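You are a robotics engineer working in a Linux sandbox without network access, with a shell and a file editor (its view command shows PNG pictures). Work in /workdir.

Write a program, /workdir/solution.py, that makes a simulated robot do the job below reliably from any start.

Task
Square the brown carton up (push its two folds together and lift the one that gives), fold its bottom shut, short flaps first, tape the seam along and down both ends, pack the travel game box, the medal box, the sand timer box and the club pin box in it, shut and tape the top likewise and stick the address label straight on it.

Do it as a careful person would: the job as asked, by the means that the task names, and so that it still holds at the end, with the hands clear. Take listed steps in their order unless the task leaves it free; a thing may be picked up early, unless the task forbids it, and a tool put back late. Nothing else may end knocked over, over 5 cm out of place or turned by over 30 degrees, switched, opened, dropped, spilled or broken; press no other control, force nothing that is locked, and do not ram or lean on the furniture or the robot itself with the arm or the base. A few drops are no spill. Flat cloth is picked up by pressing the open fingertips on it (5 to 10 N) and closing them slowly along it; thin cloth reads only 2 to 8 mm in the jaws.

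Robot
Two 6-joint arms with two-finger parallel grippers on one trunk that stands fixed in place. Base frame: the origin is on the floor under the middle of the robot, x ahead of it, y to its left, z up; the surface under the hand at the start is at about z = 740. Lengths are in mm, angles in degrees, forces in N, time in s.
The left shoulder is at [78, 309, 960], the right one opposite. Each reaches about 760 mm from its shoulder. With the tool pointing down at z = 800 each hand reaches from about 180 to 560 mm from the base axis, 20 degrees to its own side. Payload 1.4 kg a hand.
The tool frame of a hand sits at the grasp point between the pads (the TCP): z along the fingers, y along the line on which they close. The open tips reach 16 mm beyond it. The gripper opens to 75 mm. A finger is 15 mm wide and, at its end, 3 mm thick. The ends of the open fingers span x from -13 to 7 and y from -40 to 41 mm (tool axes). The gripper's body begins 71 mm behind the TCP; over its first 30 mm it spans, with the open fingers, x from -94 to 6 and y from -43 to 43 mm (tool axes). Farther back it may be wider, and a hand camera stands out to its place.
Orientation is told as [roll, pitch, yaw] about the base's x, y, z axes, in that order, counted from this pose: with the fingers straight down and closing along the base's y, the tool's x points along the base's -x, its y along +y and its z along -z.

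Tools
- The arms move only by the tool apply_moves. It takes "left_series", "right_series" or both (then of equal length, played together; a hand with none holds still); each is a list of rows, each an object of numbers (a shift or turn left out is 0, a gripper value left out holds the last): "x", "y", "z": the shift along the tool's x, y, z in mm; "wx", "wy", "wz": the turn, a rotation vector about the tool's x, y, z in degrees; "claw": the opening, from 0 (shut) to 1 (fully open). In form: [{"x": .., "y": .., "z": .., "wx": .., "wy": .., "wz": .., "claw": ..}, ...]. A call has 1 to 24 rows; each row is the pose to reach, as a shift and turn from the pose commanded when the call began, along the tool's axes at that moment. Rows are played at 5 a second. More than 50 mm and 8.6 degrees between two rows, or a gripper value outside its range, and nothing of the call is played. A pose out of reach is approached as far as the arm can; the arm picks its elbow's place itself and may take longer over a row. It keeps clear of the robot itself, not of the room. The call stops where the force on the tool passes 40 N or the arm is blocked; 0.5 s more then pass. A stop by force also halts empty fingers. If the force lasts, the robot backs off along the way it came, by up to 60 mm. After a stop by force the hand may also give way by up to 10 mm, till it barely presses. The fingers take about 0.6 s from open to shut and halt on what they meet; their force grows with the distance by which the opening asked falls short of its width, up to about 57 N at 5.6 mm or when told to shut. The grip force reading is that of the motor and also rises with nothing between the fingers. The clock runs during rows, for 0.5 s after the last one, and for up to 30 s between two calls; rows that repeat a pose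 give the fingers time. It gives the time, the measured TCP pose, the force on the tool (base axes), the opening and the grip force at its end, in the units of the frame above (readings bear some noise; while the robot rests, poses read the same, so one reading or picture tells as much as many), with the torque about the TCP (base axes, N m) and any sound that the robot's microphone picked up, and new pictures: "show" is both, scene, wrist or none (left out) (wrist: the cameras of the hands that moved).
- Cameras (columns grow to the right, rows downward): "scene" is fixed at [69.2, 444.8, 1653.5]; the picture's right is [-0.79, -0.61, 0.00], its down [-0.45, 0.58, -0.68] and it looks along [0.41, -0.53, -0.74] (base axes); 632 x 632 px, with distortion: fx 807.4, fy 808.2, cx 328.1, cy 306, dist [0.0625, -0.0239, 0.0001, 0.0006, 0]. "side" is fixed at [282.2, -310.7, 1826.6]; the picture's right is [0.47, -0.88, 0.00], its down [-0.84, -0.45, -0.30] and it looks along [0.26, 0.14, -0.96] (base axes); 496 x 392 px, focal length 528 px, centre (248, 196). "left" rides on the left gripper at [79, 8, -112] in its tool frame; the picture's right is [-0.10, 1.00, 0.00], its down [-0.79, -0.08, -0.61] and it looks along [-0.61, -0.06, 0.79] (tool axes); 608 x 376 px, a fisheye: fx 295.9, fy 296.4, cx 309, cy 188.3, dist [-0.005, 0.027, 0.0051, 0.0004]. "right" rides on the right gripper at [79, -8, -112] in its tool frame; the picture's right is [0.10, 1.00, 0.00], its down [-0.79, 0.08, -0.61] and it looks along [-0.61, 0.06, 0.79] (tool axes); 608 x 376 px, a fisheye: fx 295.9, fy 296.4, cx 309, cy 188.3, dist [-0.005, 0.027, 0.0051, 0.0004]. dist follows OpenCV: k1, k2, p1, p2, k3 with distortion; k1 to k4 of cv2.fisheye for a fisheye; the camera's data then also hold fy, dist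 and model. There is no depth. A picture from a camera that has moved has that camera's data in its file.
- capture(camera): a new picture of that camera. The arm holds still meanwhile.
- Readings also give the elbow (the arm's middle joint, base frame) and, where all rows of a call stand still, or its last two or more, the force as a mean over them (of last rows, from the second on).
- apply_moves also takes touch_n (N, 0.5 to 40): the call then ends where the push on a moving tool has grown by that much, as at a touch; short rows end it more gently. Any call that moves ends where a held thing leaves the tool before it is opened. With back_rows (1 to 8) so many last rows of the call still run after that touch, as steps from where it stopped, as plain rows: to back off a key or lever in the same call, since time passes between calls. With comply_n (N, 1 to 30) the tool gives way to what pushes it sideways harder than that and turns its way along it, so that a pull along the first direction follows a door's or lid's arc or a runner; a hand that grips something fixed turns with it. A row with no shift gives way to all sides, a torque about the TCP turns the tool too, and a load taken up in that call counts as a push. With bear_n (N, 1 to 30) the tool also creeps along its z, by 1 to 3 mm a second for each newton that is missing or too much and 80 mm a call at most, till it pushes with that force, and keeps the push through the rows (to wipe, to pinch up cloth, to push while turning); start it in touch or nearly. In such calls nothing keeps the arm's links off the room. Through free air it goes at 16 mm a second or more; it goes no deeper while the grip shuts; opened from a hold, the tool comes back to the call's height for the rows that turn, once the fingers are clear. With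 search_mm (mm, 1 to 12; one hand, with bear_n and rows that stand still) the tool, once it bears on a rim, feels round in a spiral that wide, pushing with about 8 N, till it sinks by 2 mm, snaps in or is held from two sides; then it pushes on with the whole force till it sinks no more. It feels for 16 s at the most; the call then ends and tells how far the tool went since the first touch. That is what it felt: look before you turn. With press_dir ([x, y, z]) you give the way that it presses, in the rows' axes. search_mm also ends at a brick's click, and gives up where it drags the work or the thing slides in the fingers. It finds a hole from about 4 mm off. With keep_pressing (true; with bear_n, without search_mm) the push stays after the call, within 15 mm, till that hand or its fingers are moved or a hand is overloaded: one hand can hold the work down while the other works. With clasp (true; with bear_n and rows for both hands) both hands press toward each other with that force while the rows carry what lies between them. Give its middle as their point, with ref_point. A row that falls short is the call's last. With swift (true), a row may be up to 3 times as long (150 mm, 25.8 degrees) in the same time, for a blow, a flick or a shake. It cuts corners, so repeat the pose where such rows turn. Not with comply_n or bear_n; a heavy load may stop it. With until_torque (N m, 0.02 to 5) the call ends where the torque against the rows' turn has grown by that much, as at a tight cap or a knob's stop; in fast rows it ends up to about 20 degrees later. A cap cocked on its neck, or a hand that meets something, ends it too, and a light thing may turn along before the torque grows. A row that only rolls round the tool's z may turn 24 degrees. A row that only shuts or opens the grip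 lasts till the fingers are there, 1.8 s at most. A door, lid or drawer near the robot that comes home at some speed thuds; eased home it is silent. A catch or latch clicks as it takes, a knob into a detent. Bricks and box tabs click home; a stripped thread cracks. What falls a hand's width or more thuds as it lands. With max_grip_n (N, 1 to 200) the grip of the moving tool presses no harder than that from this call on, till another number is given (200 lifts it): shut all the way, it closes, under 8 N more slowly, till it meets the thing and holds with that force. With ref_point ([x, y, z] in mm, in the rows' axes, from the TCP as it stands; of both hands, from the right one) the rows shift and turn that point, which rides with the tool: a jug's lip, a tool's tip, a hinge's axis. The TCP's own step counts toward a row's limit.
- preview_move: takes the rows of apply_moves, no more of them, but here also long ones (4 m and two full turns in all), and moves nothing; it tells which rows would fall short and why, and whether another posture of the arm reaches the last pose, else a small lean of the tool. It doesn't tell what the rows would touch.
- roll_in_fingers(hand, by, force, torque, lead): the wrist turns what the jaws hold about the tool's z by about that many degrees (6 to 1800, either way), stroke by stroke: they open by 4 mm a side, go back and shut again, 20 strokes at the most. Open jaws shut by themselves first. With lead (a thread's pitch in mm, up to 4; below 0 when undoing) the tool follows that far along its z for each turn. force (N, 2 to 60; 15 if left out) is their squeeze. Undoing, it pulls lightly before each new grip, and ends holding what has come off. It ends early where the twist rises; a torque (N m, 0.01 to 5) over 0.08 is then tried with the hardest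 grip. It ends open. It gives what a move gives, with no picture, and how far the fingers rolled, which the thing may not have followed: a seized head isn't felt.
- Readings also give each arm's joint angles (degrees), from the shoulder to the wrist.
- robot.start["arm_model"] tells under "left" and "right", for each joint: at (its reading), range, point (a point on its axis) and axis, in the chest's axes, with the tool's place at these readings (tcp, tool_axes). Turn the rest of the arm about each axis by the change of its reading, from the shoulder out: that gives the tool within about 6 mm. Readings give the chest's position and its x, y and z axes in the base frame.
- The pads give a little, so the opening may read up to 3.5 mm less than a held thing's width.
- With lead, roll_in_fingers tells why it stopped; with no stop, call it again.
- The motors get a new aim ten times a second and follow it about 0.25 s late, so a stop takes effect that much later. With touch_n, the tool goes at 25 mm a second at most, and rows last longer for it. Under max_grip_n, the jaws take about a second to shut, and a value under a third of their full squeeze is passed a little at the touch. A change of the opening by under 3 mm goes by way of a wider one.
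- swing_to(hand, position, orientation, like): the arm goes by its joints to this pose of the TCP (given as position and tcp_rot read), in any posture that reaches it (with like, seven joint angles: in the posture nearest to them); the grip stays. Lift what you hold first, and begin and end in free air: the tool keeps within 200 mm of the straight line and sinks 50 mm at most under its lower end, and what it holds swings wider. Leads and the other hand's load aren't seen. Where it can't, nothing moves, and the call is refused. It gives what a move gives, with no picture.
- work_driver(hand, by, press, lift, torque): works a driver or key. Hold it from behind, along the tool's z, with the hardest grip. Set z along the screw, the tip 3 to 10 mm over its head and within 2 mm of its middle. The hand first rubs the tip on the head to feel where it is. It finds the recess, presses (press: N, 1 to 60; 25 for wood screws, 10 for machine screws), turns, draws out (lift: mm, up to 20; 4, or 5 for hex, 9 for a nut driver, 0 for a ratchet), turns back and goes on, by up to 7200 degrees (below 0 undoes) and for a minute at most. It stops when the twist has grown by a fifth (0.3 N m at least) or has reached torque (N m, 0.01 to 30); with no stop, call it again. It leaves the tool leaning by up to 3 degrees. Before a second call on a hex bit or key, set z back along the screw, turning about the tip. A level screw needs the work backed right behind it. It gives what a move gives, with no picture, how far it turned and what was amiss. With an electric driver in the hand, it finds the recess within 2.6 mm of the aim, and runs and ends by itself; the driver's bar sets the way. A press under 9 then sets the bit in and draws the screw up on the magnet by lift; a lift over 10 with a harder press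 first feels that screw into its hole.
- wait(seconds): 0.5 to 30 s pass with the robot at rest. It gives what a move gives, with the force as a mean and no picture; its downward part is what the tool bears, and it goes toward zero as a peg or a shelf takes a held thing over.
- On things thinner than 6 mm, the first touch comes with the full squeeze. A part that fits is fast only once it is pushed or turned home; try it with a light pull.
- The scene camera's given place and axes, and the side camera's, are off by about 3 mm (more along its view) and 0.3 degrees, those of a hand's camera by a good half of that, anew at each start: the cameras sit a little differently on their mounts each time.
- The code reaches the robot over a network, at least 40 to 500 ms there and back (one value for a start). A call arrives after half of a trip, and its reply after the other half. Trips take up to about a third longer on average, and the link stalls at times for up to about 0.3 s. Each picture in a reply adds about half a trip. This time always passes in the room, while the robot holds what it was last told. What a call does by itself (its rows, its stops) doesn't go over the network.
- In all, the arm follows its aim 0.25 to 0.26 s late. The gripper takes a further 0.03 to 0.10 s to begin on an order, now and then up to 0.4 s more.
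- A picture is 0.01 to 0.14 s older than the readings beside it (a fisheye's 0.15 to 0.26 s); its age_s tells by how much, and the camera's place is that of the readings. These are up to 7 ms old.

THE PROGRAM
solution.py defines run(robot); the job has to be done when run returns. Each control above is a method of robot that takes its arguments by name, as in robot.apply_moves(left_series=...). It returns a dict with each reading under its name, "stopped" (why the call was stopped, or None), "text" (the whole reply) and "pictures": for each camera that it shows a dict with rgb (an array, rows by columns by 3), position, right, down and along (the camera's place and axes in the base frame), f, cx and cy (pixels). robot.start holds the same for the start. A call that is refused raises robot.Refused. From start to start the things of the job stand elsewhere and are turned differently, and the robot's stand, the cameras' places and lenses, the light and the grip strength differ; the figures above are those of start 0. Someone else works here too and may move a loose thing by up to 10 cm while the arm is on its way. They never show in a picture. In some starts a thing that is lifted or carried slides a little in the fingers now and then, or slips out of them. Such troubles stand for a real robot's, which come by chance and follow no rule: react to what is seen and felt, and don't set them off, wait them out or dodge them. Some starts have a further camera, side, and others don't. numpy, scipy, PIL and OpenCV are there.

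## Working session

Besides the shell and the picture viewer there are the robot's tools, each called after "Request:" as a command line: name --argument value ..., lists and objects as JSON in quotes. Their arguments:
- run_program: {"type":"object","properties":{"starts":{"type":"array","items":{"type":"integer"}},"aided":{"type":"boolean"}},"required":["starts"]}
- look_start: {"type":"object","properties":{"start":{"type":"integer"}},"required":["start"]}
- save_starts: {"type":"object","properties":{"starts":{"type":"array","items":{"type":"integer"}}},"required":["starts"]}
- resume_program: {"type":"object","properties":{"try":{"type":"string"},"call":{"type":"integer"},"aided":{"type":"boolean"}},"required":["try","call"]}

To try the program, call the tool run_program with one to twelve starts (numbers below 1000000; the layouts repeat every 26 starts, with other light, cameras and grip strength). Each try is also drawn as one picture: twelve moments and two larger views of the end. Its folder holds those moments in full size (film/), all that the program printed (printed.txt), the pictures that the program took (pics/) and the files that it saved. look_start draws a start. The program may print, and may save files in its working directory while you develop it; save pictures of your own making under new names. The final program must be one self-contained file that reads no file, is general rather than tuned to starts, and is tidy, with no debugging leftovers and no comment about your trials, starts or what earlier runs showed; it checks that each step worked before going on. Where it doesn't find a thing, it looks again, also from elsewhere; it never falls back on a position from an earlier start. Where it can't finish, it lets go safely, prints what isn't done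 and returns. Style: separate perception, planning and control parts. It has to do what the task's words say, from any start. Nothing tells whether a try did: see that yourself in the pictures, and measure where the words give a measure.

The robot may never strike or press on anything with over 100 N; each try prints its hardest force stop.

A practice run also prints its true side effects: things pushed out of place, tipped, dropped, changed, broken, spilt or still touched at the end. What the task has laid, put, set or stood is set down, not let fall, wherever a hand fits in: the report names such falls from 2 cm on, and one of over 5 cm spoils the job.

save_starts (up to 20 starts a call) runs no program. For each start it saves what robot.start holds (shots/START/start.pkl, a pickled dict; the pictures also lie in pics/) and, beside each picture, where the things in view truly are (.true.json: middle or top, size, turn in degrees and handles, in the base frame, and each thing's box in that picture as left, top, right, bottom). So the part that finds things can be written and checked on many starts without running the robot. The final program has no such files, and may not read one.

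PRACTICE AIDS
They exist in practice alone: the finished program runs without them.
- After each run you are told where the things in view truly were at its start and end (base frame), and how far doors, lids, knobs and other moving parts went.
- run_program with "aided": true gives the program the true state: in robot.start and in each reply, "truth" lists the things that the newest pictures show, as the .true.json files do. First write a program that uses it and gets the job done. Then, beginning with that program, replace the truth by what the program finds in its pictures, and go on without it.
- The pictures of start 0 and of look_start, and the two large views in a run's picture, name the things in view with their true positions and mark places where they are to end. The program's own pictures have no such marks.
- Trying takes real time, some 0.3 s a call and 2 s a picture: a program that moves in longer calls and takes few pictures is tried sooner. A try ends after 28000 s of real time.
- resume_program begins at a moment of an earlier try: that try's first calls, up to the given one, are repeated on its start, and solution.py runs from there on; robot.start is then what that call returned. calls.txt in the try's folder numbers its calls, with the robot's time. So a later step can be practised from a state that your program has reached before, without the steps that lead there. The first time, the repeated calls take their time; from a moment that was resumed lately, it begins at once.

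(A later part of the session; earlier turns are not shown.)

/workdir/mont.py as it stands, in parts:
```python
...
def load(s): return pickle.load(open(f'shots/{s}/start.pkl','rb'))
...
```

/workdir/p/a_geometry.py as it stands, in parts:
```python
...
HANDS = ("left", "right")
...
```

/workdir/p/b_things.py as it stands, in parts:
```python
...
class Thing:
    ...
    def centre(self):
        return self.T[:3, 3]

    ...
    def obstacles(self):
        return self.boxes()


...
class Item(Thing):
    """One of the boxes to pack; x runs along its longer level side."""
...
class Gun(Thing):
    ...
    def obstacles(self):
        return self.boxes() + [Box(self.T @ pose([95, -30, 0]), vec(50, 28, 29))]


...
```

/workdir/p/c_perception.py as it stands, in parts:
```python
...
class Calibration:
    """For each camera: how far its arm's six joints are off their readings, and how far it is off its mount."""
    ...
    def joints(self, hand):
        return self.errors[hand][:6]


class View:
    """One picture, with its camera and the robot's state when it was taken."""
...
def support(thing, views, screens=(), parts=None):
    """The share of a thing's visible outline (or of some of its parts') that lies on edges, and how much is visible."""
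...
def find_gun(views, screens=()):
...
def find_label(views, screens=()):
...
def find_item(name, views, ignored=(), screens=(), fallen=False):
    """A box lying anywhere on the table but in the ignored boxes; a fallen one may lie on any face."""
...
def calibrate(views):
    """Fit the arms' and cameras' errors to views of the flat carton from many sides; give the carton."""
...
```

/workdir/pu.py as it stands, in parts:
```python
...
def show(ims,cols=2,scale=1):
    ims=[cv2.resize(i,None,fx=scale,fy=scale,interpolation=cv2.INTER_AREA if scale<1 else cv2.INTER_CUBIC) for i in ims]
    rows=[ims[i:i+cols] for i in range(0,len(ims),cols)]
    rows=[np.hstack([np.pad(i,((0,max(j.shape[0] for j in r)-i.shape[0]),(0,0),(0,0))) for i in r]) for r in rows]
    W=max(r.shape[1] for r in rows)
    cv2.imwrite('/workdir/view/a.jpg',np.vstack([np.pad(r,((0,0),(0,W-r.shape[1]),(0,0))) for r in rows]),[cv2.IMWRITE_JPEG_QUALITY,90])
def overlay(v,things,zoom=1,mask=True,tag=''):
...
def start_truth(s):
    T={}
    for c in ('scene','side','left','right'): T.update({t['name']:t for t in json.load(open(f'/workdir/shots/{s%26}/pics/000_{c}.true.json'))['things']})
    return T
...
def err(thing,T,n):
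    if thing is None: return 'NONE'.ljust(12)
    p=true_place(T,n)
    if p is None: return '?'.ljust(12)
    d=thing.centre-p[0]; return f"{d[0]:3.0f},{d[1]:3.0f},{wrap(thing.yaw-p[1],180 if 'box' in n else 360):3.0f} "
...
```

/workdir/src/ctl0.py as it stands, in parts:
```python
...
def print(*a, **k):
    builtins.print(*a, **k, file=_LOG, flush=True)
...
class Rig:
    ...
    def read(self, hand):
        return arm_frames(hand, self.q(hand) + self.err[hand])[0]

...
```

Request:
run_program --starts '[26,27,30,33,36,47,48,51]' --aided true

```text
start 26: the program ran to its end; ended at 52 s after 25 calls; force stops 0; side effects: none; picture: runs/044_start26/film.png
truly, at the start (base frame, mm): brown carton middle [536.0, -223.0, 742.0], turned -92.0 degrees; travel game box middle [557.0, 184.0, 757.0], turned -33.0 degrees; brown carton inside top [491.0, -222.0, 818.0], turned -92.0 degrees; medal box middle [729.0, -43.0, 753.0], turned 168.0 degrees; sand timer box middle [401.0, 115.0, 757.0], turned 119.0 degrees; club pin box middle [562.0, 51.0, 752.0], turned 130.0 degrees; address label middle [676.0, 70.0, 815.0], turned -90.0 degrees; brown carton left bottom flap middle [452.0, -186.0, 748.0], turned to 0.0 degrees (shut 90.0, open 0.0); brown carton front bottom flap middle [447.0, -221.0, 742.0], turned to 0.0 degrees (shut 90.0, open 0.0); brown carton back bottom flap middle [442.0, -370.0, 751.0], turned to 0.0 degrees (shut 90.0, open 0.0); brown carton left wall middle [537.0, -188.0, 748.0], turned to 2.0 degrees (shut 90.0, open 0.0); brown carton right bottom flap middle [445.0, -406.0, 744.0], turned to -0.0 degrees (shut 90.0, open 0.0); brown carton back wall middle [531.0, -373.0, 751.0], turned to 178.0 degrees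 (shut 90.0, open 0.0); brown carton left top flap middle [622.0, -191.0, 748.0], turned to 0.0 degrees (shut 90.0, open 0.0); brown carton front top flap middle [624.0, -226.0, 742.0], turned to 0.0 degrees (shut 90.0, open 0.0); brown carton back top flap middle [620.0, -376.0, 751.0], turned to 0.0 degrees (shut 90.0, open 0.0)
truly, at the end (base frame, mm): brown carton middle [536.0, -223.0, 742.0], turned -92.0 degrees; travel game box middle [557.0, 184.0, 757.0], turned -33.0 degrees; brown carton inside top [491.0, -222.0, 818.0], turned -92.0 degrees; medal box middle [729.0, -43.0, 753.0], turned 168.0 degrees; sand timer box middle [401.0, 115.0, 757.0], turned 119.0 degrees; club pin box middle [562.0, 51.0, 752.0], turned 130.0 degrees; address label middle [676.0, 70.0, 815.0], turned -90.0 degrees; brown carton front bottom flap middle [447.0, -221.0, 742.0], turned to 0.0 degrees (shut 90.0, open 0.0); brown carton left bottom flap middle [452.0, -186.0, 748.0], turned to 0.0 degrees (shut 90.0, open 0.0); brown carton back bottom flap middle [442.0, -370.0, 751.0], turned to 0.0 degrees (shut 90.0, open 0.0); brown carton right bottom flap middle [445.0, -406.0, 744.0], turned to -0.0 degrees (shut 90.0, open 0.0); brown carton left wall middle [537.0, -188.0, 748.0], turned to 2.0 degrees (shut 90.0, open 0.0); brown carton back wall middle [531.0, -373.0, 751.0], turned to 178.0 degrees (shut 90.0, open 0.0); brown carton left top flap middle [622.0, -191.0, 748.0], turned to 0.0 degrees (shut 90.0, open 0.0); brown carton front top flap middle [624.0, -226.0, 742.0], turned to 0.0 degrees (shut 90.0, open 0.0); brown carton back top flap middle [620.0, -376.0, 751.0], turned to 0.0 degrees (shut 90.0, open 0.0)
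truly, parts that move: brown carton left bottom flap turns from 90 (shut) to 0 (open) degrees: 0 at the start, 0 to 0 on the way, 0 at the end; brown carton front bottom flap turns from 90 (shut) to 0 (open) degrees: 0 at the start, 0 to 0 on the way, 0 at the end; brown carton back bottom flap turns from 90 (shut) to 0 (open) degrees: 0 at the start, 0 to 0 on the way, 0 at the end; brown carton left wall turns from 90 (shut) to 0 (open) degrees: 2 at the start, 2 to 2 on the way, 2 at the end; brown carton right bottom flap turns from 90 (shut) to 0 (open) degrees: -0 at the start, -0 to -0 on the way, -0 at the end; brown carton back wall turns from 90 (shut) to 0 (open) degrees: 178 at the start, 178 to 178 on the way, 178 at the end; brown carton left top flap turns from 90 (shut) to 0 (open) degrees: 0 at the start, 0 to 0 on the way, 0 at the end; brown carton front top flap turns from 90 (shut) to 0 (open) degrees: 0 at the start, 0 to 0 on the way, 0 at the end
all done 25 51.7

start 27: the program ran to its end; ended at 45 s after 25 calls; force stops 0; side effects: none; picture: runs/044_start27/film.png
truly, at the start (base frame, mm): brown carton middle [360.0, -188.0, 742.0], turned -89.0 degrees; travel game box middle [500.0, 101.0, 757.0], turned -171.0 degrees; brown carton inside top [316.0, -189.0, 818.0], turned -89.0 degrees; medal box middle [473.0, 218.0, 753.0], turned -105.0 degrees; sand timer box middle [291.0, 223.0, 757.0], turned 99.0 degrees; club pin box middle [322.0, 82.0, 752.0], turned -174.0 degrees; address label middle [611.0, 100.0, 815.0], turned -88.0 degrees; brown carton left wall middle [360.0, -153.0, 748.0], turned to 2.0 degrees (shut 90.0, open 0.0); brown carton left bottom flap middle [275.0, -155.0, 748.0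], turned to 0.0 degrees (shut 90.0, open 0.0); brown carton left top flap middle [445.0, -151.0, 748.0], turned to 0.0 degrees (shut 90.0, open 0.0); brown carton front bottom flap middle [272.0, -190.0, 742.0], turned to 0.0 degrees (shut 90.0, open 0.0); brown carton front top flap middle [449.0, -186.0, 742.0], turned to 0.0 degrees (shut 90.0, open 0.0); brown carton back wall middle [364.0, -338.0, 751.0], turned to 178.0 degrees (shut 90.0, open 0.0); brown carton back bottom flap middle [275.0, -340.0, 751.0], turned to 0.0 degrees (shut 90.0, open 0.0); brown carton back top flap middle [453.0, -335.0, 751.0], turned to 0.0 degrees (shut 90.0, open 0.0); label feeder middle [646.0, 101.0, 777.0], turned -88.0 degrees
truly, at the end (base frame, mm): brown carton middle [360.0, -188.0, 742.0], turned -89.0 degrees; travel game box middle [500.0, 101.0, 757.0], turned -171.0 degrees; brown carton inside top [316.0, -189.0, 818.0], turned -89.0 degrees; medal box middle [473.0, 218.0, 753.0], turned -105.0 degrees; sand timer box middle [291.0, 223.0, 757.0], turned 99.0 degrees; club pin box middle [322.0, 82.0, 752.0], turned -174.0 degrees; address label middle [611.0, 100.0, 815.0], turned -88.0 degrees; brown carton back bottom flap middle [275.0, -340.0, 751.0], turned to 0.0 degrees (shut 90.0, open 0.0); brown carton front bottom flap middle [272.0, -190.0, 742.0], turned to 0.0 degrees (shut 90.0, open 0.0); brown carton left bottom flap middle [275.0, -155.0, 748.0], turned to 0.0 degrees (shut 90.0, open 0.0); brown carton back wall middle [364.0, -338.0, 751.0], turned to 178.0 degrees (shut 90.0, open 0.0); brown carton right bottom flap middle [280.0, -375.0, 744.0], turned to -0.0 degrees (shut 90.0, open 0.0); brown carton left wall middle [360.0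, -153.0, 748.0], turned to 2.0 degrees (shut 90.0, open 0.0); brown carton back top flap middle [453.0, -335.0, 751.0], turned to 0.0 degrees (shut 90.0, open 0.0); brown carton front top flap middle [449.0, -186.0, 742.0], turned to 0.0 degrees (shut 90.0, open 0.0); brown carton left top flap middle [445.0, -151.0, 748.0], turned to 0.0 degrees (shut 90.0, open 0.0)
truly, parts that move: brown carton left wall turns from 90 (shut) to 0 (open) degrees: 2 at the start, 2 to 2 on the way, 2 at the end; brown carton left bottom flap turns from 90 (shut) to 0 (open) degrees: 0 at the start, 0 to 0 on the way, 0 at the end; brown carton left top flap turns from 90 (shut) to 0 (open) degrees: 0 at the start, 0 to 0 on the way, 0 at the end; brown carton front bottom flap turns from 90 (shut) to 0 (open) degrees: 0 at the start, 0 to 0 on the way, 0 at the end; brown carton front top flap turns from 90 (shut) to 0 (open) degrees: 0 at the start, 0 to 0 on the way, 0 at the end; brown carton back wall turns from 90 (shut) to 0 (open) degrees: 178 at the start, 178 to 178 on the way, 178 at the end; brown carton back bottom flap turns from 90 (shut) to 0 (open) degrees: 0 at the start, 0 to 0 on the way, 0 at the end; brown carton back top flap turns from 90 (shut) to 0 (open) degrees: 0 at the start, 0 to 0 on the way, 0 at the end
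all done 25 45.2

start 30: the program ran to its end; ended at 46 s after 25 calls; force stops 0; side effects: none; picture: runs/044_start30/film.png
truly, at the start (base frame, mm): brown carton middle [421.0, -206.0, 742.0], turned -9.0 degrees; travel game box middle [501.0, 105.0, 757.0], turned -81.0 degrees; brown carton inside top [414.0, -250.0, 818.0], turned -9.0 degrees; medal box middle [407.0, 8.0, 753.0], turned -93.0 degrees; sand timer box middle [375.0, 100.0, 757.0], turned -91.0 degrees; club pin box middle [328.0, -12.0, 752.0], turned -16.0 degrees; address label middle [589.0, 47.0, 815.0], turned -87.0 degrees; brown carton left wall middle [387.0, -200.0, 748.0], turned to 2.0 degrees (shut 90.0, open 0.0); brown carton left bottom flap middle [373.0, -284.0, 748.0], turned to 0.0 degrees (shut 90.0, open 0.0); brown carton front bottom flap middle [407.0, -293.0, 742.0], turned to 0.0 degrees (shut 90.0, open 0.0); brown carton left top flap middle [400.0, -116.0, 748.0], turned to 0.0 degrees (shut 90.0, open 0.0); brown carton front top flap middle [436.0, -118.0, 742.0], turned to 0.0 degrees (shut 90.0, open 0.0); brown carton back wall middle [569.0, -230.0, 751.0], turned to 178.0 degrees (shut 90.0, open 0.0); brown carton back bottom flap middle [555.0, -317.0, 751.0], turned to 0.0 degrees (shut 90.0, open 0.0); brown carton back top flap middle [584.0, -142.0, 751.0], turned to 0.0 degrees (shut 90.0, open 0.0); brown carton right top flap middle [618.0, -152.0, 744.0], turned to -0.0 degrees (shut 90.0, open 0.0)
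truly, at the end (base frame, mm): brown carton middle [421.0, -206.0, 742.0], turned -9.0 degrees; travel game box middle [501.0, 105.0, 757.0], turned -81.0 degrees; brown carton inside top [414.0, -250.0, 818.0], turned -9.0 degrees; medal box middle [407.0, 8.0, 753.0], turned -93.0 degrees; sand timer box middle [375.0, 100.0, 757.0], turned -91.0 degrees; club pin box middle [328.0, -12.0, 752.0], turned -16.0 degrees; address label middle [589.0, 47.0, 815.0], turned -87.0 degrees; brown carton left bottom flap middle [373.0, -284.0, 748.0], turned to 0.0 degrees (shut 90.0, open 0.0); brown carton left wall middle [387.0, -200.0, 748.0], turned to 2.0 degrees (shut 90.0, open 0.0); brown carton front bottom flap middle [407.0, -293.0, 742.0], turned to 0.0 degrees (shut 90.0, open 0.0); brown carton left top flap middle [400.0, -116.0, 748.0], turned to 0.0 degrees (shut 90.0, open 0.0); brown carton front top flap middle [436.0, -118.0, 742.0], turned to 0.0 degrees (shut 90.0, open 0.0); brown carton back bottom flap middle [555.0, -317.0, 751.0], turned to 0.0 degrees (shut 90.0, open 0.0); brown carton back wall middle [569.0, -230.0, 751.0], turned to 178.0 degrees (shut 90.0, open 0.0); brown carton back top flap middle [584.0, -142.0, 751.0], turned to 0.0 degrees (shut 90.0, open 0.0)
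truly, parts that move: brown carton left wall turns from 90 (shut) to 0 (open) degrees: 2 at the start, 2 to 2 on the way, 2 at the end; brown carton left bottom flap turns from 90 (shut) to 0 (open) degrees: 0 at the start, 0 to 0 on the way, 0 at the end; brown carton front bottom flap turns from 90 (shut) to 0 (open) degrees: 0 at the start, 0 to 0 on the way, 0 at the end; brown carton left top flap turns from 90 (shut) to 0 (open) degrees: 0 at the start, 0 to 0 on the way, 0 at the end; brown carton front top flap turns from 90 (shut) to 0 (open) degrees: 0 at the start, 0 to 0 on the way, 0 at the end; brown carton back wall turns from 90 (shut) to 0 (open) degrees: 178 at the start, 178 to 178 on the way, 178 at the end; brown carton back bottom flap turns from 90 (shut) to 0 (open) degrees: 0 at the start, 0 to 0 on the way, 0 at the end; brown carton back top flap turns from 90 (shut) to 0 (open) degrees: 0 at the start, 0 to 0 on the way, 0 at the end
all done 25 45.6

start 33: the program ran to its end; ended at 51 s after 25 calls; force stops 0; side effects: none; picture: runs/044_start33/film.png
truly, at the start (base frame, mm): brown carton middle [408.0, -119.0, 742.0], turned -88.0 degrees; travel game box middle [480.0, 95.0, 757.0], turned 79.0 degrees; brown carton inside top [364.0, -121.0, 818.0], turned -88.0 degrees; medal box middle [358.0, 73.0, 753.0], turned 84.0 degrees; sand timer box middle [367.0, 286.0, 757.0], turned 18.0 degrees; club pin box middle [350.0, 208.0, 752.0], turned -100.0 degrees; address label middle [570.0, 241.0, 815.0], turned -104.0 degrees; brown carton left bottom flap middle [322.0, -87.0, 748.0], turned to 0.0 degrees (shut 90.0, open 0.0); brown carton front bottom flap middle [319.0, -123.0, 742.0], turned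 to 0.0 degrees (shut 90.0, open 0.0); brown carton left wall middle [407.0, -84.0, 748.0], turned to 2.0 degrees (shut 90.0, open 0.0); brown carton back bottom flap middle [325.0, -273.0, 751.0], turned to 0.0 degrees (shut 90.0, open 0.0); brown carton back wall middle [414.0, -269.0, 751.0], turned to 178.0 degrees (shut 90.0, open 0.0); brown carton left top flap middle [492.0, -81.0, 748.0], turned to 0.0 degrees (shut 90.0, open 0.0); brown carton right bottom flap middle [331.0, -307.0, 744.0], turned to -0.0 degrees (shut 90.0, open 0.0); brown carton front top flap middle [497.0, -116.0, 742.0], turned to 0.0 degrees (shut 90.0, open 0.0); brown carton right wall middle [416.0, -304.0, 744.0], turned to 2.0 degrees (shut 90.0, open 0.0)
truly, at the end (base frame, mm): brown carton middle [408.0, -119.0, 742.0], turned -88.0 degrees; travel game box middle [480.0, 95.0, 757.0], turned 79.0 degrees; brown carton inside top [364.0, -121.0, 818.0], turned -88.0 degrees; medal box middle [358.0, 73.0, 753.0], turned 84.0 degrees; sand timer box middle [367.0, 286.0, 757.0], turned 18.0 degrees; club pin box middle [350.0, 208.0, 752.0], turned -100.0 degrees; address label middle [570.0, 241.0, 815.0], turned -104.0 degrees; brown carton back bottom flap middle [325.0, -273.0, 751.0], turned to 0.0 degrees (shut 90.0, open 0.0); brown carton right bottom flap middle [331.0, -307.0, 744.0], turned to -0.0 degrees (shut 90.0, open 0.0); brown carton back wall middle [414.0, -269.0, 751.0], turned to 178.0 degrees (shut 90.0, open 0.0); brown carton front bottom flap middle [319.0, -123.0, 742.0], turned to 0.0 degrees (shut 90.0, open 0.0); brown carton right wall middle [416.0, -304.0, 744.0], turned to 2.0 degrees (shut 90.0, open 0.0); brown carton left bottom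 flap middle [322.0, -87.0, 748.0], turned to 0.0 degrees (shut 90.0, open 0.0); brown carton left wall middle [407.0, -84.0, 748.0], turned to 2.0 degrees (shut 90.0, open 0.0); brown carton back top flap middle [503.0, -265.0, 751.0], turned to 0.0 degrees (shut 90.0, open 0.0); brown carton right top flap middle [500.0, -301.0, 744.0], turned to -0.0 degrees (shut 90.0, open 0.0)
truly, parts that move: brown carton left bottom flap turns from 90 (shut) to 0 (open) degrees: 0 at the start, 0 to 0 on the way, 0 at the end; brown carton front bottom flap turns from 90 (shut) to 0 (open) degrees: 0 at the start, 0 to 0 on the way, 0 at the end; brown carton left wall turns from 90 (shut) to 0 (open) degrees: 2 at the start, 2 to 2 on the way, 2 at the end; brown carton back bottom flap turns from 90 (shut) to 0 (open) degrees: 0 at the start, 0 to 0 on the way, 0 at the end; brown carton back wall turns from 90 (shut) to 0 (open) degrees: 178 at the start, 178 to 178 on the way, 178 at the end; brown carton left top flap turns from 90 (shut) to 0 (open) degrees: 0 at the start, 0 to 0 on the way, 0 at the end; brown carton right bottom flap turns from 90 (shut) to 0 (open) degrees: -0 at the start, -0 to -0 on the way, -0 at the end; brown carton front top flap turns from 90 (shut) to 0 (open) degrees: 0 at the start, 0 to 0 on the way, 0 at the end
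all done 25 51.3

start 36: the program ran to its end; ended at 47 s after 25 calls; force stops 0; side effects: none; picture: runs/044_start36/film.png
truly, at the start (base frame, mm): brown carton middle [470.0, -261.0, 742.0], turned -74.0 degrees; travel game box middle [527.0, -18.0, 757.0], turned -80.0 degrees; brown carton inside top [427.0, -273.0, 818.0], turned -74.0 degrees; medal box middle [678.0, -156.0, 753.0], turned -158.0 degrees; sand timer box middle [355.0, 165.0, 757.0], turned -100.0 degrees; club pin box middle [404.0, 36.0, 752.0], turned -37.0 degrees; address label middle [624.0, -24.0, 815.0], turned -71.0 degrees; brown carton left bottom flap middle [378.0, -250.0, 748.0], turned to 0.0 degrees (shut 90.0, open 0.0); brown carton front bottom flap middle [384.0, -285.0, 742.0], turned to 0.0 degrees (shut 90.0, open 0.0); brown carton left wall middle [460.0, -227.0, 748.0], turned to 2.0 degrees (shut 90.0, open 0.0); brown carton back bottom flap middle [424.0, -429.0, 751.0], turned to 0.0 degrees (shut 90.0, open 0.0); brown carton right bottom flap middle [437.0, -462.0, 744.0], turned to -0.0 degrees (shut 90.0, open 0.0); brown carton back wall middle [510.0, -405.0, 751.0], turned to 178.0 degrees (shut 90.0, open 0.0); brown carton left top flap middle [542.0, -204.0, 748.0], turned to 0.0 degrees (shut 90.0, open 0.0); brown carton front top flap middle [555.0, -237.0, 742.0], turned to 0.0 degrees (shut 90.0, open 0.0); brown carton right wall middle [519.0, -439.0, 744.0], turned to 2.0 degrees (shut 90.0, open 0.0)
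truly, at the end (base frame, mm): brown carton middle [470.0, -261.0, 742.0], turned -74.0 degrees; travel game box middle [527.0, -18.0, 757.0], turned -80.0 degrees; brown carton inside top [427.0, -273.0, 818.0], turned -74.0 degrees; medal box middle [678.0, -156.0, 753.0], turned -158.0 degrees; sand timer box middle [355.0, 165.0, 757.0], turned -100.0 degrees; club pin box middle [404.0, 36.0, 752.0], turned -37.0 degrees; address label middle [624.0, -24.0, 815.0], turned -71.0 degrees; brown carton left bottom flap middle [378.0, -250.0, 748.0], turned to 0.0 degrees (shut 90.0, open 0.0); brown carton front bottom flap middle [384.0, -285.0, 742.0], turned to 0.0 degrees (shut 90.0, open 0.0); brown carton left wall middle [460.0, -227.0, 748.0], turned to 2.0 degrees (shut 90.0, open 0.0); brown carton back bottom flap middle [424.0, -429.0, 751.0], turned to 0.0 degrees (shut 90.0, open 0.0); brown carton right bottom flap middle [437.0, -462.0, 744.0], turned to -0.0 degrees (shut 90.0, open 0.0); brown carton left top flap middle [542.0, -204.0, 748.0], turned to 0.0 degrees (shut 90.0, open 0.0); brown carton back wall middle [510.0, -405.0, 751.0], turned to 178.0 degrees (shut 90.0, open 0.0); brown carton front top flap middle [555.0, -237.0, 742.0], turned to 0.0 degrees (shut 90.0, open 0.0); brown carton right wall middle [519.0, -439.0, 744.0], turned to 2.0 degrees (shut 90.0, open 0.0)
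truly, parts that move: brown carton left bottom flap turns from 90 (shut) to 0 (open) degrees: 0 at the start, 0 to 0 on the way, 0 at the end; brown carton front bottom flap turns from 90 (shut) to 0 (open) degrees: 0 at the start, 0 to 0 on the way, 0 at the end; brown carton left wall turns from 90 (shut) to 0 (open) degrees: 2 at the start, 2 to 2 on the way, 2 at the end; brown carton back bottom flap turns from 90 (shut) to 0 (open) degrees: 0 at the start, 0 to 0 on the way, 0 at the end; brown carton right bottom flap turns from 90 (shut) to 0 (open) degrees: -0 at the start, -0 to -0 on the way, -0 at the end; brown carton back wall turns from 90 (shut) to 0 (open) degrees: 178 at the start, 178 to 178 on the way, 178 at the end; brown carton left top flap turns from 90 (shut) to 0 (open) degrees: 0 at the start, 0 to 0 on the way, 0 at the end; brown carton front top flap turns from 90 (shut) to 0 (open) degrees: 0 at the start, 0 to 0 on the way, 0 at the end
all done 25 47.2

start 47: the program ran to its end; ended at 48 s after 25 calls; force stops 0; side effects: none; picture: runs/044_start47/film.png
truly, at the start (base frame, mm): brown carton middle [413.0, -236.0, 742.0], turned -83.0 degrees; travel game box middle [451.0, 80.0, 757.0], turned -75.0 degrees; brown carton inside top [369.0, -241.0, 818.0], turned -83.0 degrees; medal box middle [383.0, -56.0, 753.0], turned -71.0 degrees; sand timer box middle [330.0, 70.0, 757.0], turned -37.0 degrees; club pin box middle [302.0, -48.0, 752.0], turned -82.0 degrees; address label middle [565.0, -61.0, 815.0], turned -112.0 degrees; brown carton front bottom flap middle [325.0, -247.0, 742.0], turned to 0.0 degrees (shut 90.0, open 0.0); brown carton left bottom flap middle [325.0, -211.0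, 748.0], turned to 0.0 degrees (shut 90.0, open 0.0); brown carton back bottom flap middle [342.0, -395.0, 751.0], turned to 0.0 degrees (shut 90.0, open 0.0); brown carton left wall middle [409.0, -202.0, 748.0], turned to 2.0 degrees (shut 90.0, open 0.0); brown carton right bottom flap middle [350.0, -430.0, 744.0], turned to -0.0 degrees (shut 90.0, open 0.0); brown carton back wall middle [430.0, -385.0, 751.0], turned to 178.0 degrees (shut 90.0, open 0.0); brown carton right wall middle [434.0, -420.0, 744.0], turned to 2.0 degrees (shut 90.0, open 0.0); brown carton left top flap middle [494.0, -192.0, 748.0], turned to 0.0 degrees (shut 90.0, open 0.0); brown carton front top flap middle [501.0, -226.0, 742.0], turned to 0.0 degrees (shut 90.0, open 0.0)
truly, at the end (base frame, mm): brown carton middle [413.0, -236.0, 742.0], turned -83.0 degrees; travel game box middle [451.0, 80.0, 757.0], turned -75.0 degrees; brown carton inside top [369.0, -241.0, 818.0], turned -83.0 degrees; medal box middle [383.0, -56.0, 753.0], turned -71.0 degrees; sand timer box middle [330.0, 70.0, 757.0], turned -37.0 degrees; club pin box middle [302.0, -48.0, 752.0], turned -82.0 degrees; address label middle [565.0, -61.0, 815.0], turned -112.0 degrees; brown carton left bottom flap middle [325.0, -211.0, 748.0], turned to 0.0 degrees (shut 90.0, open 0.0); brown carton front bottom flap middle [325.0, -247.0, 742.0], turned to 0.0 degrees (shut 90.0, open 0.0); brown carton left wall middle [409.0, -202.0, 748.0], turned to 2.0 degrees (shut 90.0, open 0.0); brown carton back bottom flap middle [342.0, -395.0, 751.0], turned to 0.0 degrees (shut 90.0, open 0.0); brown carton right bottom flap middle [350.0, -430.0, 744.0], turned to -0.0 degrees (shut 90.0, open 0.0); brown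 carton back wall middle [430.0, -385.0, 751.0], turned to 178.0 degrees (shut 90.0, open 0.0); brown carton left top flap middle [494.0, -192.0, 748.0], turned to 0.0 degrees (shut 90.0, open 0.0); brown carton right wall middle [434.0, -420.0, 744.0], turned to 2.0 degrees (shut 90.0, open 0.0); brown carton front top flap middle [501.0, -226.0, 742.0], turned to 0.0 degrees (shut 90.0, open 0.0)
truly, parts that move: brown carton front bottom flap turns from 90 (shut) to 0 (open) degrees: 0 at the start, 0 to 0 on the way, 0 at the end; brown carton left bottom flap turns from 90 (shut) to 0 (open) degrees: 0 at the start, 0 to 0 on the way, 0 at the end; brown carton back bottom flap turns from 90 (shut) to 0 (open) degrees: 0 at the start, 0 to 0 on the way, 0 at the end; brown carton left wall turns from 90 (shut) to 0 (open) degrees: 2 at the start, 2 to 2 on the way, 2 at the end; brown carton right bottom flap turns from 90 (shut) to 0 (open) degrees: -0 at the start, -0 to -0 on the way, -0 at the end; brown carton back wall turns from 90 (shut) to 0 (open) degrees: 178 at the start, 178 to 178 on the way, 178 at the end; brown carton right wall turns from 90 (shut) to 0 (open) degrees: 2 at the start, 2 to 2 on the way, 2 at the end; brown carton left top flap turns from 90 (shut) to 0 (open) degrees: 0 at the start, 0 to 0 on the way, 0 at the end
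all done 25 48.4

start 48: the program ran to its end; ended at 47 s after 25 calls; force stops 0; side effects: none; picture: runs/044_start48/film.png
truly, at the start (base frame, mm): brown carton middle [372.0, -212.0, 742.0], turned -49.0 degrees; travel game box middle [446.0, 70.0, 757.0], turned -97.0 degrees; brown carton inside top [338.0, -241.0, 818.0], turned -49.0 degrees; medal box middle [318.0, 102.0, 753.0], turned 91.0 degrees; sand timer box middle [431.0, 244.0, 757.0], turned 8.0 degrees; club pin box middle [319.0, 0.0, 752.0], turned 170.0 degrees; address label middle [556.0, 108.0, 815.0], turned -102.0 degrees; brown carton left bottom flap middle [284.0, -241.0, 748.0], turned to 0.0 degrees (shut 90.0, open 0.0); brown carton left wall middle [349.0, -185.0, 748.0], turned to 2.0 degrees (shut 90.0, open 0.0); brown carton front bottom flap middle [304.0, -270.0, 742.0], turned to 0.0 degrees (shut 90.0, open 0.0); brown carton left top flap middle [413.0, -130.0, 748.0], turned to 0.0 degrees (shut 90.0, open 0.0); brown carton front top flap middle [439.0, -154.0, 742.0], turned to 0.0 degrees (shut 90.0, open 0.0); brown carton back wall middle [470.0, -325.0, 751.0], turned to 178.0 degrees (shut 90.0, open 0.0); brown carton back bottom flap middle [402.0, -383.0, 751.0], turned to 0.0 degrees (shut 90.0, open 0.0); label feeder middle [590.0, 101.0, 777.0], turned -102.0 degrees; brown carton back top flap middle [537.0, -267.0, 751.0], turned to 0.0 degrees (shut 90.0, open 0.0)
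truly, at the end (base frame, mm): brown carton middle [372.0, -212.0, 742.0], turned -49.0 degrees; travel game box middle [446.0, 70.0, 757.0], turned -97.0 degrees; brown carton inside top [338.0, -241.0, 818.0], turned -49.0 degrees; medal box middle [318.0, 102.0, 753.0], turned 91.0 degrees; sand timer box middle [431.0, 244.0, 757.0], turned 8.0 degrees; club pin box middle [319.0, 0.0, 752.0], turned 170.0 degrees; address label middle [556.0, 108.0, 815.0], turned -102.0 degrees; brown carton left bottom flap middle [284.0, -241.0, 748.0], turned to 0.0 degrees (shut 90.0, open 0.0); brown carton front bottom flap middle [304.0, -270.0, 742.0], turned to 0.0 degrees (shut 90.0, open 0.0); brown carton left wall middle [349.0, -185.0, 748.0], turned to 2.0 degrees (shut 90.0, open 0.0); brown carton back bottom flap middle [402.0, -383.0, 751.0], turned to 0.0 degrees (shut 90.0, open 0.0); brown carton left top flap middle [413.0, -130.0, 748.0], turned to 0.0 degrees (shut 90.0, open 0.0); brown carton front top flap middle [439.0, -154.0, 742.0], turned to 0.0 degrees (shut 90.0, open 0.0); brown carton back wall middle [470.0, -325.0, 751.0], turned to 178.0 degrees (shut 90.0, open 0.0); brown carton right bottom flap middle [428.0, -407.0, 744.0], turned to -0.0 degrees (shut 90.0, open 0.0); brown carton back top flap middle [537.0, -267.0, 751.0], turned to 0.0 degrees (shut 90.0, open 0.0)
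truly, parts that move: brown carton left bottom flap turns from 90 (shut) to 0 (open) degrees: 0 at the start, 0 to 0 on the way, 0 at the end; brown carton left wall turns from 90 (shut) to 0 (open) degrees: 2 at the start, 2 to 2 on the way, 2 at the end; brown carton front bottom flap turns from 90 (shut) to 0 (open) degrees: 0 at the start, 0 to 0 on the way, 0 at the end; brown carton left top flap turns from 90 (shut) to 0 (open) degrees: 0 at the start, 0 to 0 on the way, 0 at the end; brown carton front top flap turns from 90 (shut) to 0 (open) degrees: 0 at the start, 0 to 0 on the way, 0 at the end; brown carton back wall turns from 90 (shut) to 0 (open) degrees: 178 at the start, 178 to 178 on the way, 178 at the end; brown carton back bottom flap turns from 90 (shut) to 0 (open) degrees: 0 at the start, 0 to 0 on the way, 0 at the end; brown carton back top flap turns from 90 (shut) to 0 (open) degrees: 0 at the start, 0 to 0 on the way, 0 at the end
all done 25 47.0

start 51: the program ran to its end; ended at 55 s after 25 calls; force stops 0; side effects: none; picture: runs/044_start51/film.png
truly, at the start (base frame, mm): brown carton middle [489.0, -159.0, 742.0], turned -70.0 degrees; travel game box middle [454.0, 104.0, 757.0], turned -75.0 degrees; brown carton inside top [447.0, -174.0, 818.0], turned -70.0 degrees; medal box middle [372.0, 259.0, 753.0], turned -18.0 degrees; sand timer box middle [314.0, 122.0, 757.0], turned -166.0 degrees; club pin box middle [611.0, 44.0, 752.0], turned -176.0 degrees; address label middle [577.0, 176.0, 815.0], turned -106.0 degrees; brown carton left bottom flap middle [397.0, -155.0, 748.0], turned to 0.0 degrees (shut 90.0, open 0.0); brown carton front bottom flap middle [406.0, -189.0, 742.0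], turned to 0.0 degrees (shut 90.0, open 0.0); brown carton left wall middle [477.0, -126.0, 748.0], turned to 2.0 degrees (shut 90.0, open 0.0); brown carton left top flap middle [558.0, -98.0, 748.0], turned to 0.0 degrees (shut 90.0, open 0.0); brown carton back bottom flap middle [456.0, -330.0, 751.0], turned to 0.0 degrees (shut 90.0, open 0.0); brown carton front top flap middle [573.0, -129.0, 742.0], turned to 0.0 degrees (shut 90.0, open 0.0); brown carton back wall middle [539.0, -300.0, 751.0], turned to 178.0 degrees (shut 90.0, open 0.0); brown carton right wall middle [551.0, -334.0, 744.0], turned to 2.0 degrees (shut 90.0, open 0.0); brown carton back top flap middle [623.0, -271.0, 751.0], turned to 0.0 degrees (shut 90.0, open 0.0)
truly, at the end (base frame, mm): brown carton middle [489.0, -159.0, 742.0], turned -70.0 degrees; travel game box middle [454.0, 104.0, 757.0], turned -75.0 degrees; brown carton inside top [447.0, -174.0, 818.0], turned -70.0 degrees; medal box middle [372.0, 259.0, 753.0], turned -18.0 degrees; sand timer box middle [314.0, 122.0, 757.0], turned -166.0 degrees; club pin box middle [611.0, 44.0, 752.0], turned -176.0 degrees; address label middle [577.0, 176.0, 815.0], turned -106.0 degrees; brown carton front bottom flap middle [406.0, -189.0, 742.0], turned to 0.0 degrees (shut 90.0, open 0.0); brown carton left bottom flap middle [397.0, -155.0, 748.0], turned to 0.0 degrees (shut 90.0, open 0.0); brown carton back bottom flap middle [456.0, -330.0, 751.0], turned to 0.0 degrees (shut 90.0, open 0.0); brown carton right bottom flap middle [471.0, -362.0, 744.0], turned to -0.0 degrees (shut 90.0, open 0.0); brown carton left wall middle [477.0, -126.0, 748.0], turned to 2.0 degrees (shut 90.0, open 0.0); brown carton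 back wall middle [539.0, -300.0, 751.0], turned to 178.0 degrees (shut 90.0, open 0.0); brown carton right wall middle [551.0, -334.0, 744.0], turned to 2.0 degrees (shut 90.0, open 0.0); red tape gun middle [449.0, -500.0, 769.0], turned -4.0 degrees; brown carton left top flap middle [558.0, -98.0, 748.0], turned to 0.0 degrees (shut 90.0, open 0.0)
truly, parts that move: brown carton left bottom flap turns from 90 (shut) to 0 (open) degrees: 0 at the start, 0 to 0 on the way, 0 at the end; brown carton front bottom flap turns from 90 (shut) to 0 (open) degrees: 0 at the start, 0 to 0 on the way, 0 at the end; brown carton left wall turns from 90 (shut) to 0 (open) degrees: 2 at the start, 2 to 2 on the way, 2 at the end; brown carton left top flap turns from 90 (shut) to 0 (open) degrees: 0 at the start, 0 to 0 on the way, 0 at the end; brown carton back bottom flap turns from 90 (shut) to 0 (open) degrees: 0 at the start, 0 to 0 on the way, 0 at the end; brown carton front top flap turns from 90 (shut) to 0 (open) degrees: 0 at the start, 0 to 0 on the way, 0 at the end; brown carton back wall turns from 90 (shut) to 0 (open) degrees: 178 at the start, 178 to 178 on the way, 178 at the end; brown carton right wall turns from 90 (shut) to 0 (open) degrees: 2 at the start, 2 to 2 on the way, 2 at the end
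all done 25 54.5
```

```bash
cd /workdir; cat runs/044*/log.txt | cut -c1-200 | grep -v "== 0\|done" | head -20
cat >> pu.py <<'E'
def run_views(d,cal=None,fresh=False):
    d=glob.glob(f'/workdir/runs/{d}*')[0]; out=[]; f=open(d+'/views.pkl','rb'); metas=[]
    while True:
        try: metas.append(pickle.load(f))
        except EOFError: break
    files=sorted(p for p in glob.glob(d+'/pics/*.png') if not os.path.basename(p).startswith('000'))
    files.sort(key=lambda p:int(os.path.basename(p).split('_')[0]))
    for m,p in zip(metas,files[-len(metas):] if len(files)>=len(metas) else files):
        assert p.endswith(m['camera']+'.png'),(p,m['camera']); m['file']=p
    return metas
def load_view(m,cal=None):
    if cal is None: cal=Calibration(); cal.errors=dict(m['errors'])
    d=json.load(open(m['file'][:-4]+'.json')); d['rgb']=cv2.imread(m['file'])[:,:,::-1].copy()
    return View(m['camera'],d,m['joints'],m['shapes'],cal)
E
cat > /tmp/t.py <<'E'
exec(open('/workdir/pu.py').read())
ims=[]
for d in sorted(glob.glob('runs/044*')):
    s=int(d.split('start')[1]); cal=Calibration(); V=[load_view(m,cal) for m in run_views(d[5:])]; T=start_truth(s); t0=time.time()
    c=calibrate(V); t1=time.time()
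    g=find_gun(V); l=find_label(V); it=[find_item(n,V,g.obstacles() if g else []) for n in Item.SIZES]
    print(s,len(V),err(c,T,'brown carton'),'|',err(l,T,'address label'),'|',*[err(i,T,n) for i,n in zip(it,Item.SIZES)],'| gun',None if g is None else (g.centre[:2].round().tolist(),round(g.yaw)),f'{t1-t0:.1f} {time.time()-t1:.1f}')
    print('    ',cal.joints('left'),cal.joints('right'),[round(support(t,V)[0],2) for t in [c,g,l]+it if t])
    if s==33: ims=[overlay(v,[c,g,l]+it,tag=s) for v in V if v.camera in HANDS]
show(ims[:9],3,0.85)
E
timeout 400 python3 /tmp/t.py | sed 's/np.float64//g'
```

```text
26 12  -0, -5, -0  |   1, -4, -0  |   3, -5, -1  NONE           4, -4,  0    0, -6, -0  | gun ([561.0, -589.0], 9) 2.6 4.7
     [ 0.6  0.8  0.3 -2.2  1.4  1.5] [-1.3 -0.  -0.   0.4 -0.9  1.6] [(0.88), (0.76), (0.69), (0.68), (0.76), (0.75)]
27 12   4, -4,  0  |   1, -5, -0  |   4, -7, -1    3, -7,  2    6, -6, -0  165,-726, 17  | gun ([524.0, -597.0], 16) 2.4 4.9
     [ 0.   0.9 -0.2 -2.4 -0.9  3.3] [-0.5 -0.2  0.3 -1.4  0.8  0.4] [(0.9), (0.75), (0.72), (0.7), (0.69), (0.77), (0.5)]
30 12   5, -3, -0  |   3, -3,  0  |   4, -5, -0    4, -4, -0    6, -5,  1    5, -4, -0  | gun ([608.0, -596.0], 9) 2.5 5.0
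     [-0.6  1.  -0.6 -1.7 -2.2 -0.5] [-0.6 -0.7  2.  -3.9 -1.1 -0.6] [(0.92), (0.77), (0.93), (0.86), (0.86), (0.83), (0.89)]
33 12  -2, -2,  0  |  -5, -3, -1  |  -4, -3, -0   -2, -2, -0   -2, -6,  2  131,-723,-50  | gun ([517.0, -470.0], 13) 2.5 4.7
     [ 0.2  1.3 -0.2 -2.2 -0.9 -1.5] [ 0.3 -0.2  0.4  0.4  1.5 -1.6] [(0.91), (0.77), (0.91), (0.78), (0.78), (0.57), (0.45)]
36 12   2, -4, -0  |   1, -6,  0  |   2, -6, -0  NONE           4, -4,  0    3, -6,  0  | gun ([598.0, -668.0], 26) 2.3 4.4
     [ 1.2  0.8 -0.  -2.4  2.7  3.6] [ 0.3 -0.3  0.7 -1.4  1.6 -1.5] [(0.94), (0.82), (0.91), (0.9), (0.81), (0.92)]
47 12   9,  4,  1  |   6,  3,  2  |   1,  2,  1    6,  2,  2    3,  1,  1    5,  2,  1  | gun ([515.0, -600.0], 8) 2.3 5.0
     [-1.6  1.8 -0.4  1.7 -0.7 -3.6] [ 1.   0.3 -0.1 -3.4  0.4 -0.1] [(0.84), (0.67), (0.75), (0.7), (0.8), (0.69), (0.79)]
48 12  -1, -1, -0  |  -2, -3, -0  |  -0, -3,  1    0, -2, -1   -0, -4,  0   -1, -1, -1  | gun ([511.0, -532.0], -7) 2.4 4.1
     [ 0.5  0.5  0.4 -2.8 -0.8 -1.1] [-0.6 -0.4  0.9 -0.2 -0.8 -0.6] [(0.9), (0.71), (0.85), (0.75), (0.88), (0.73), (0.84)]
51 12  -5, -4, -0  |  -2, -4, -0  |  -2, -5, -1   -1, -4, -1   -2, -4,  0   -4, -4, -1  | gun ([444.0, -503.0], -4) 2.4 4.1
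     [-0.7  1.6 -0.7 -0.3 -2.5 -1.6] [-0.5  0.2  0.1  0.8 -0.1 -0.9] [(0.94), (0.79), (0.94), (0.89), (0.82), (0.76), (0.85)]
```

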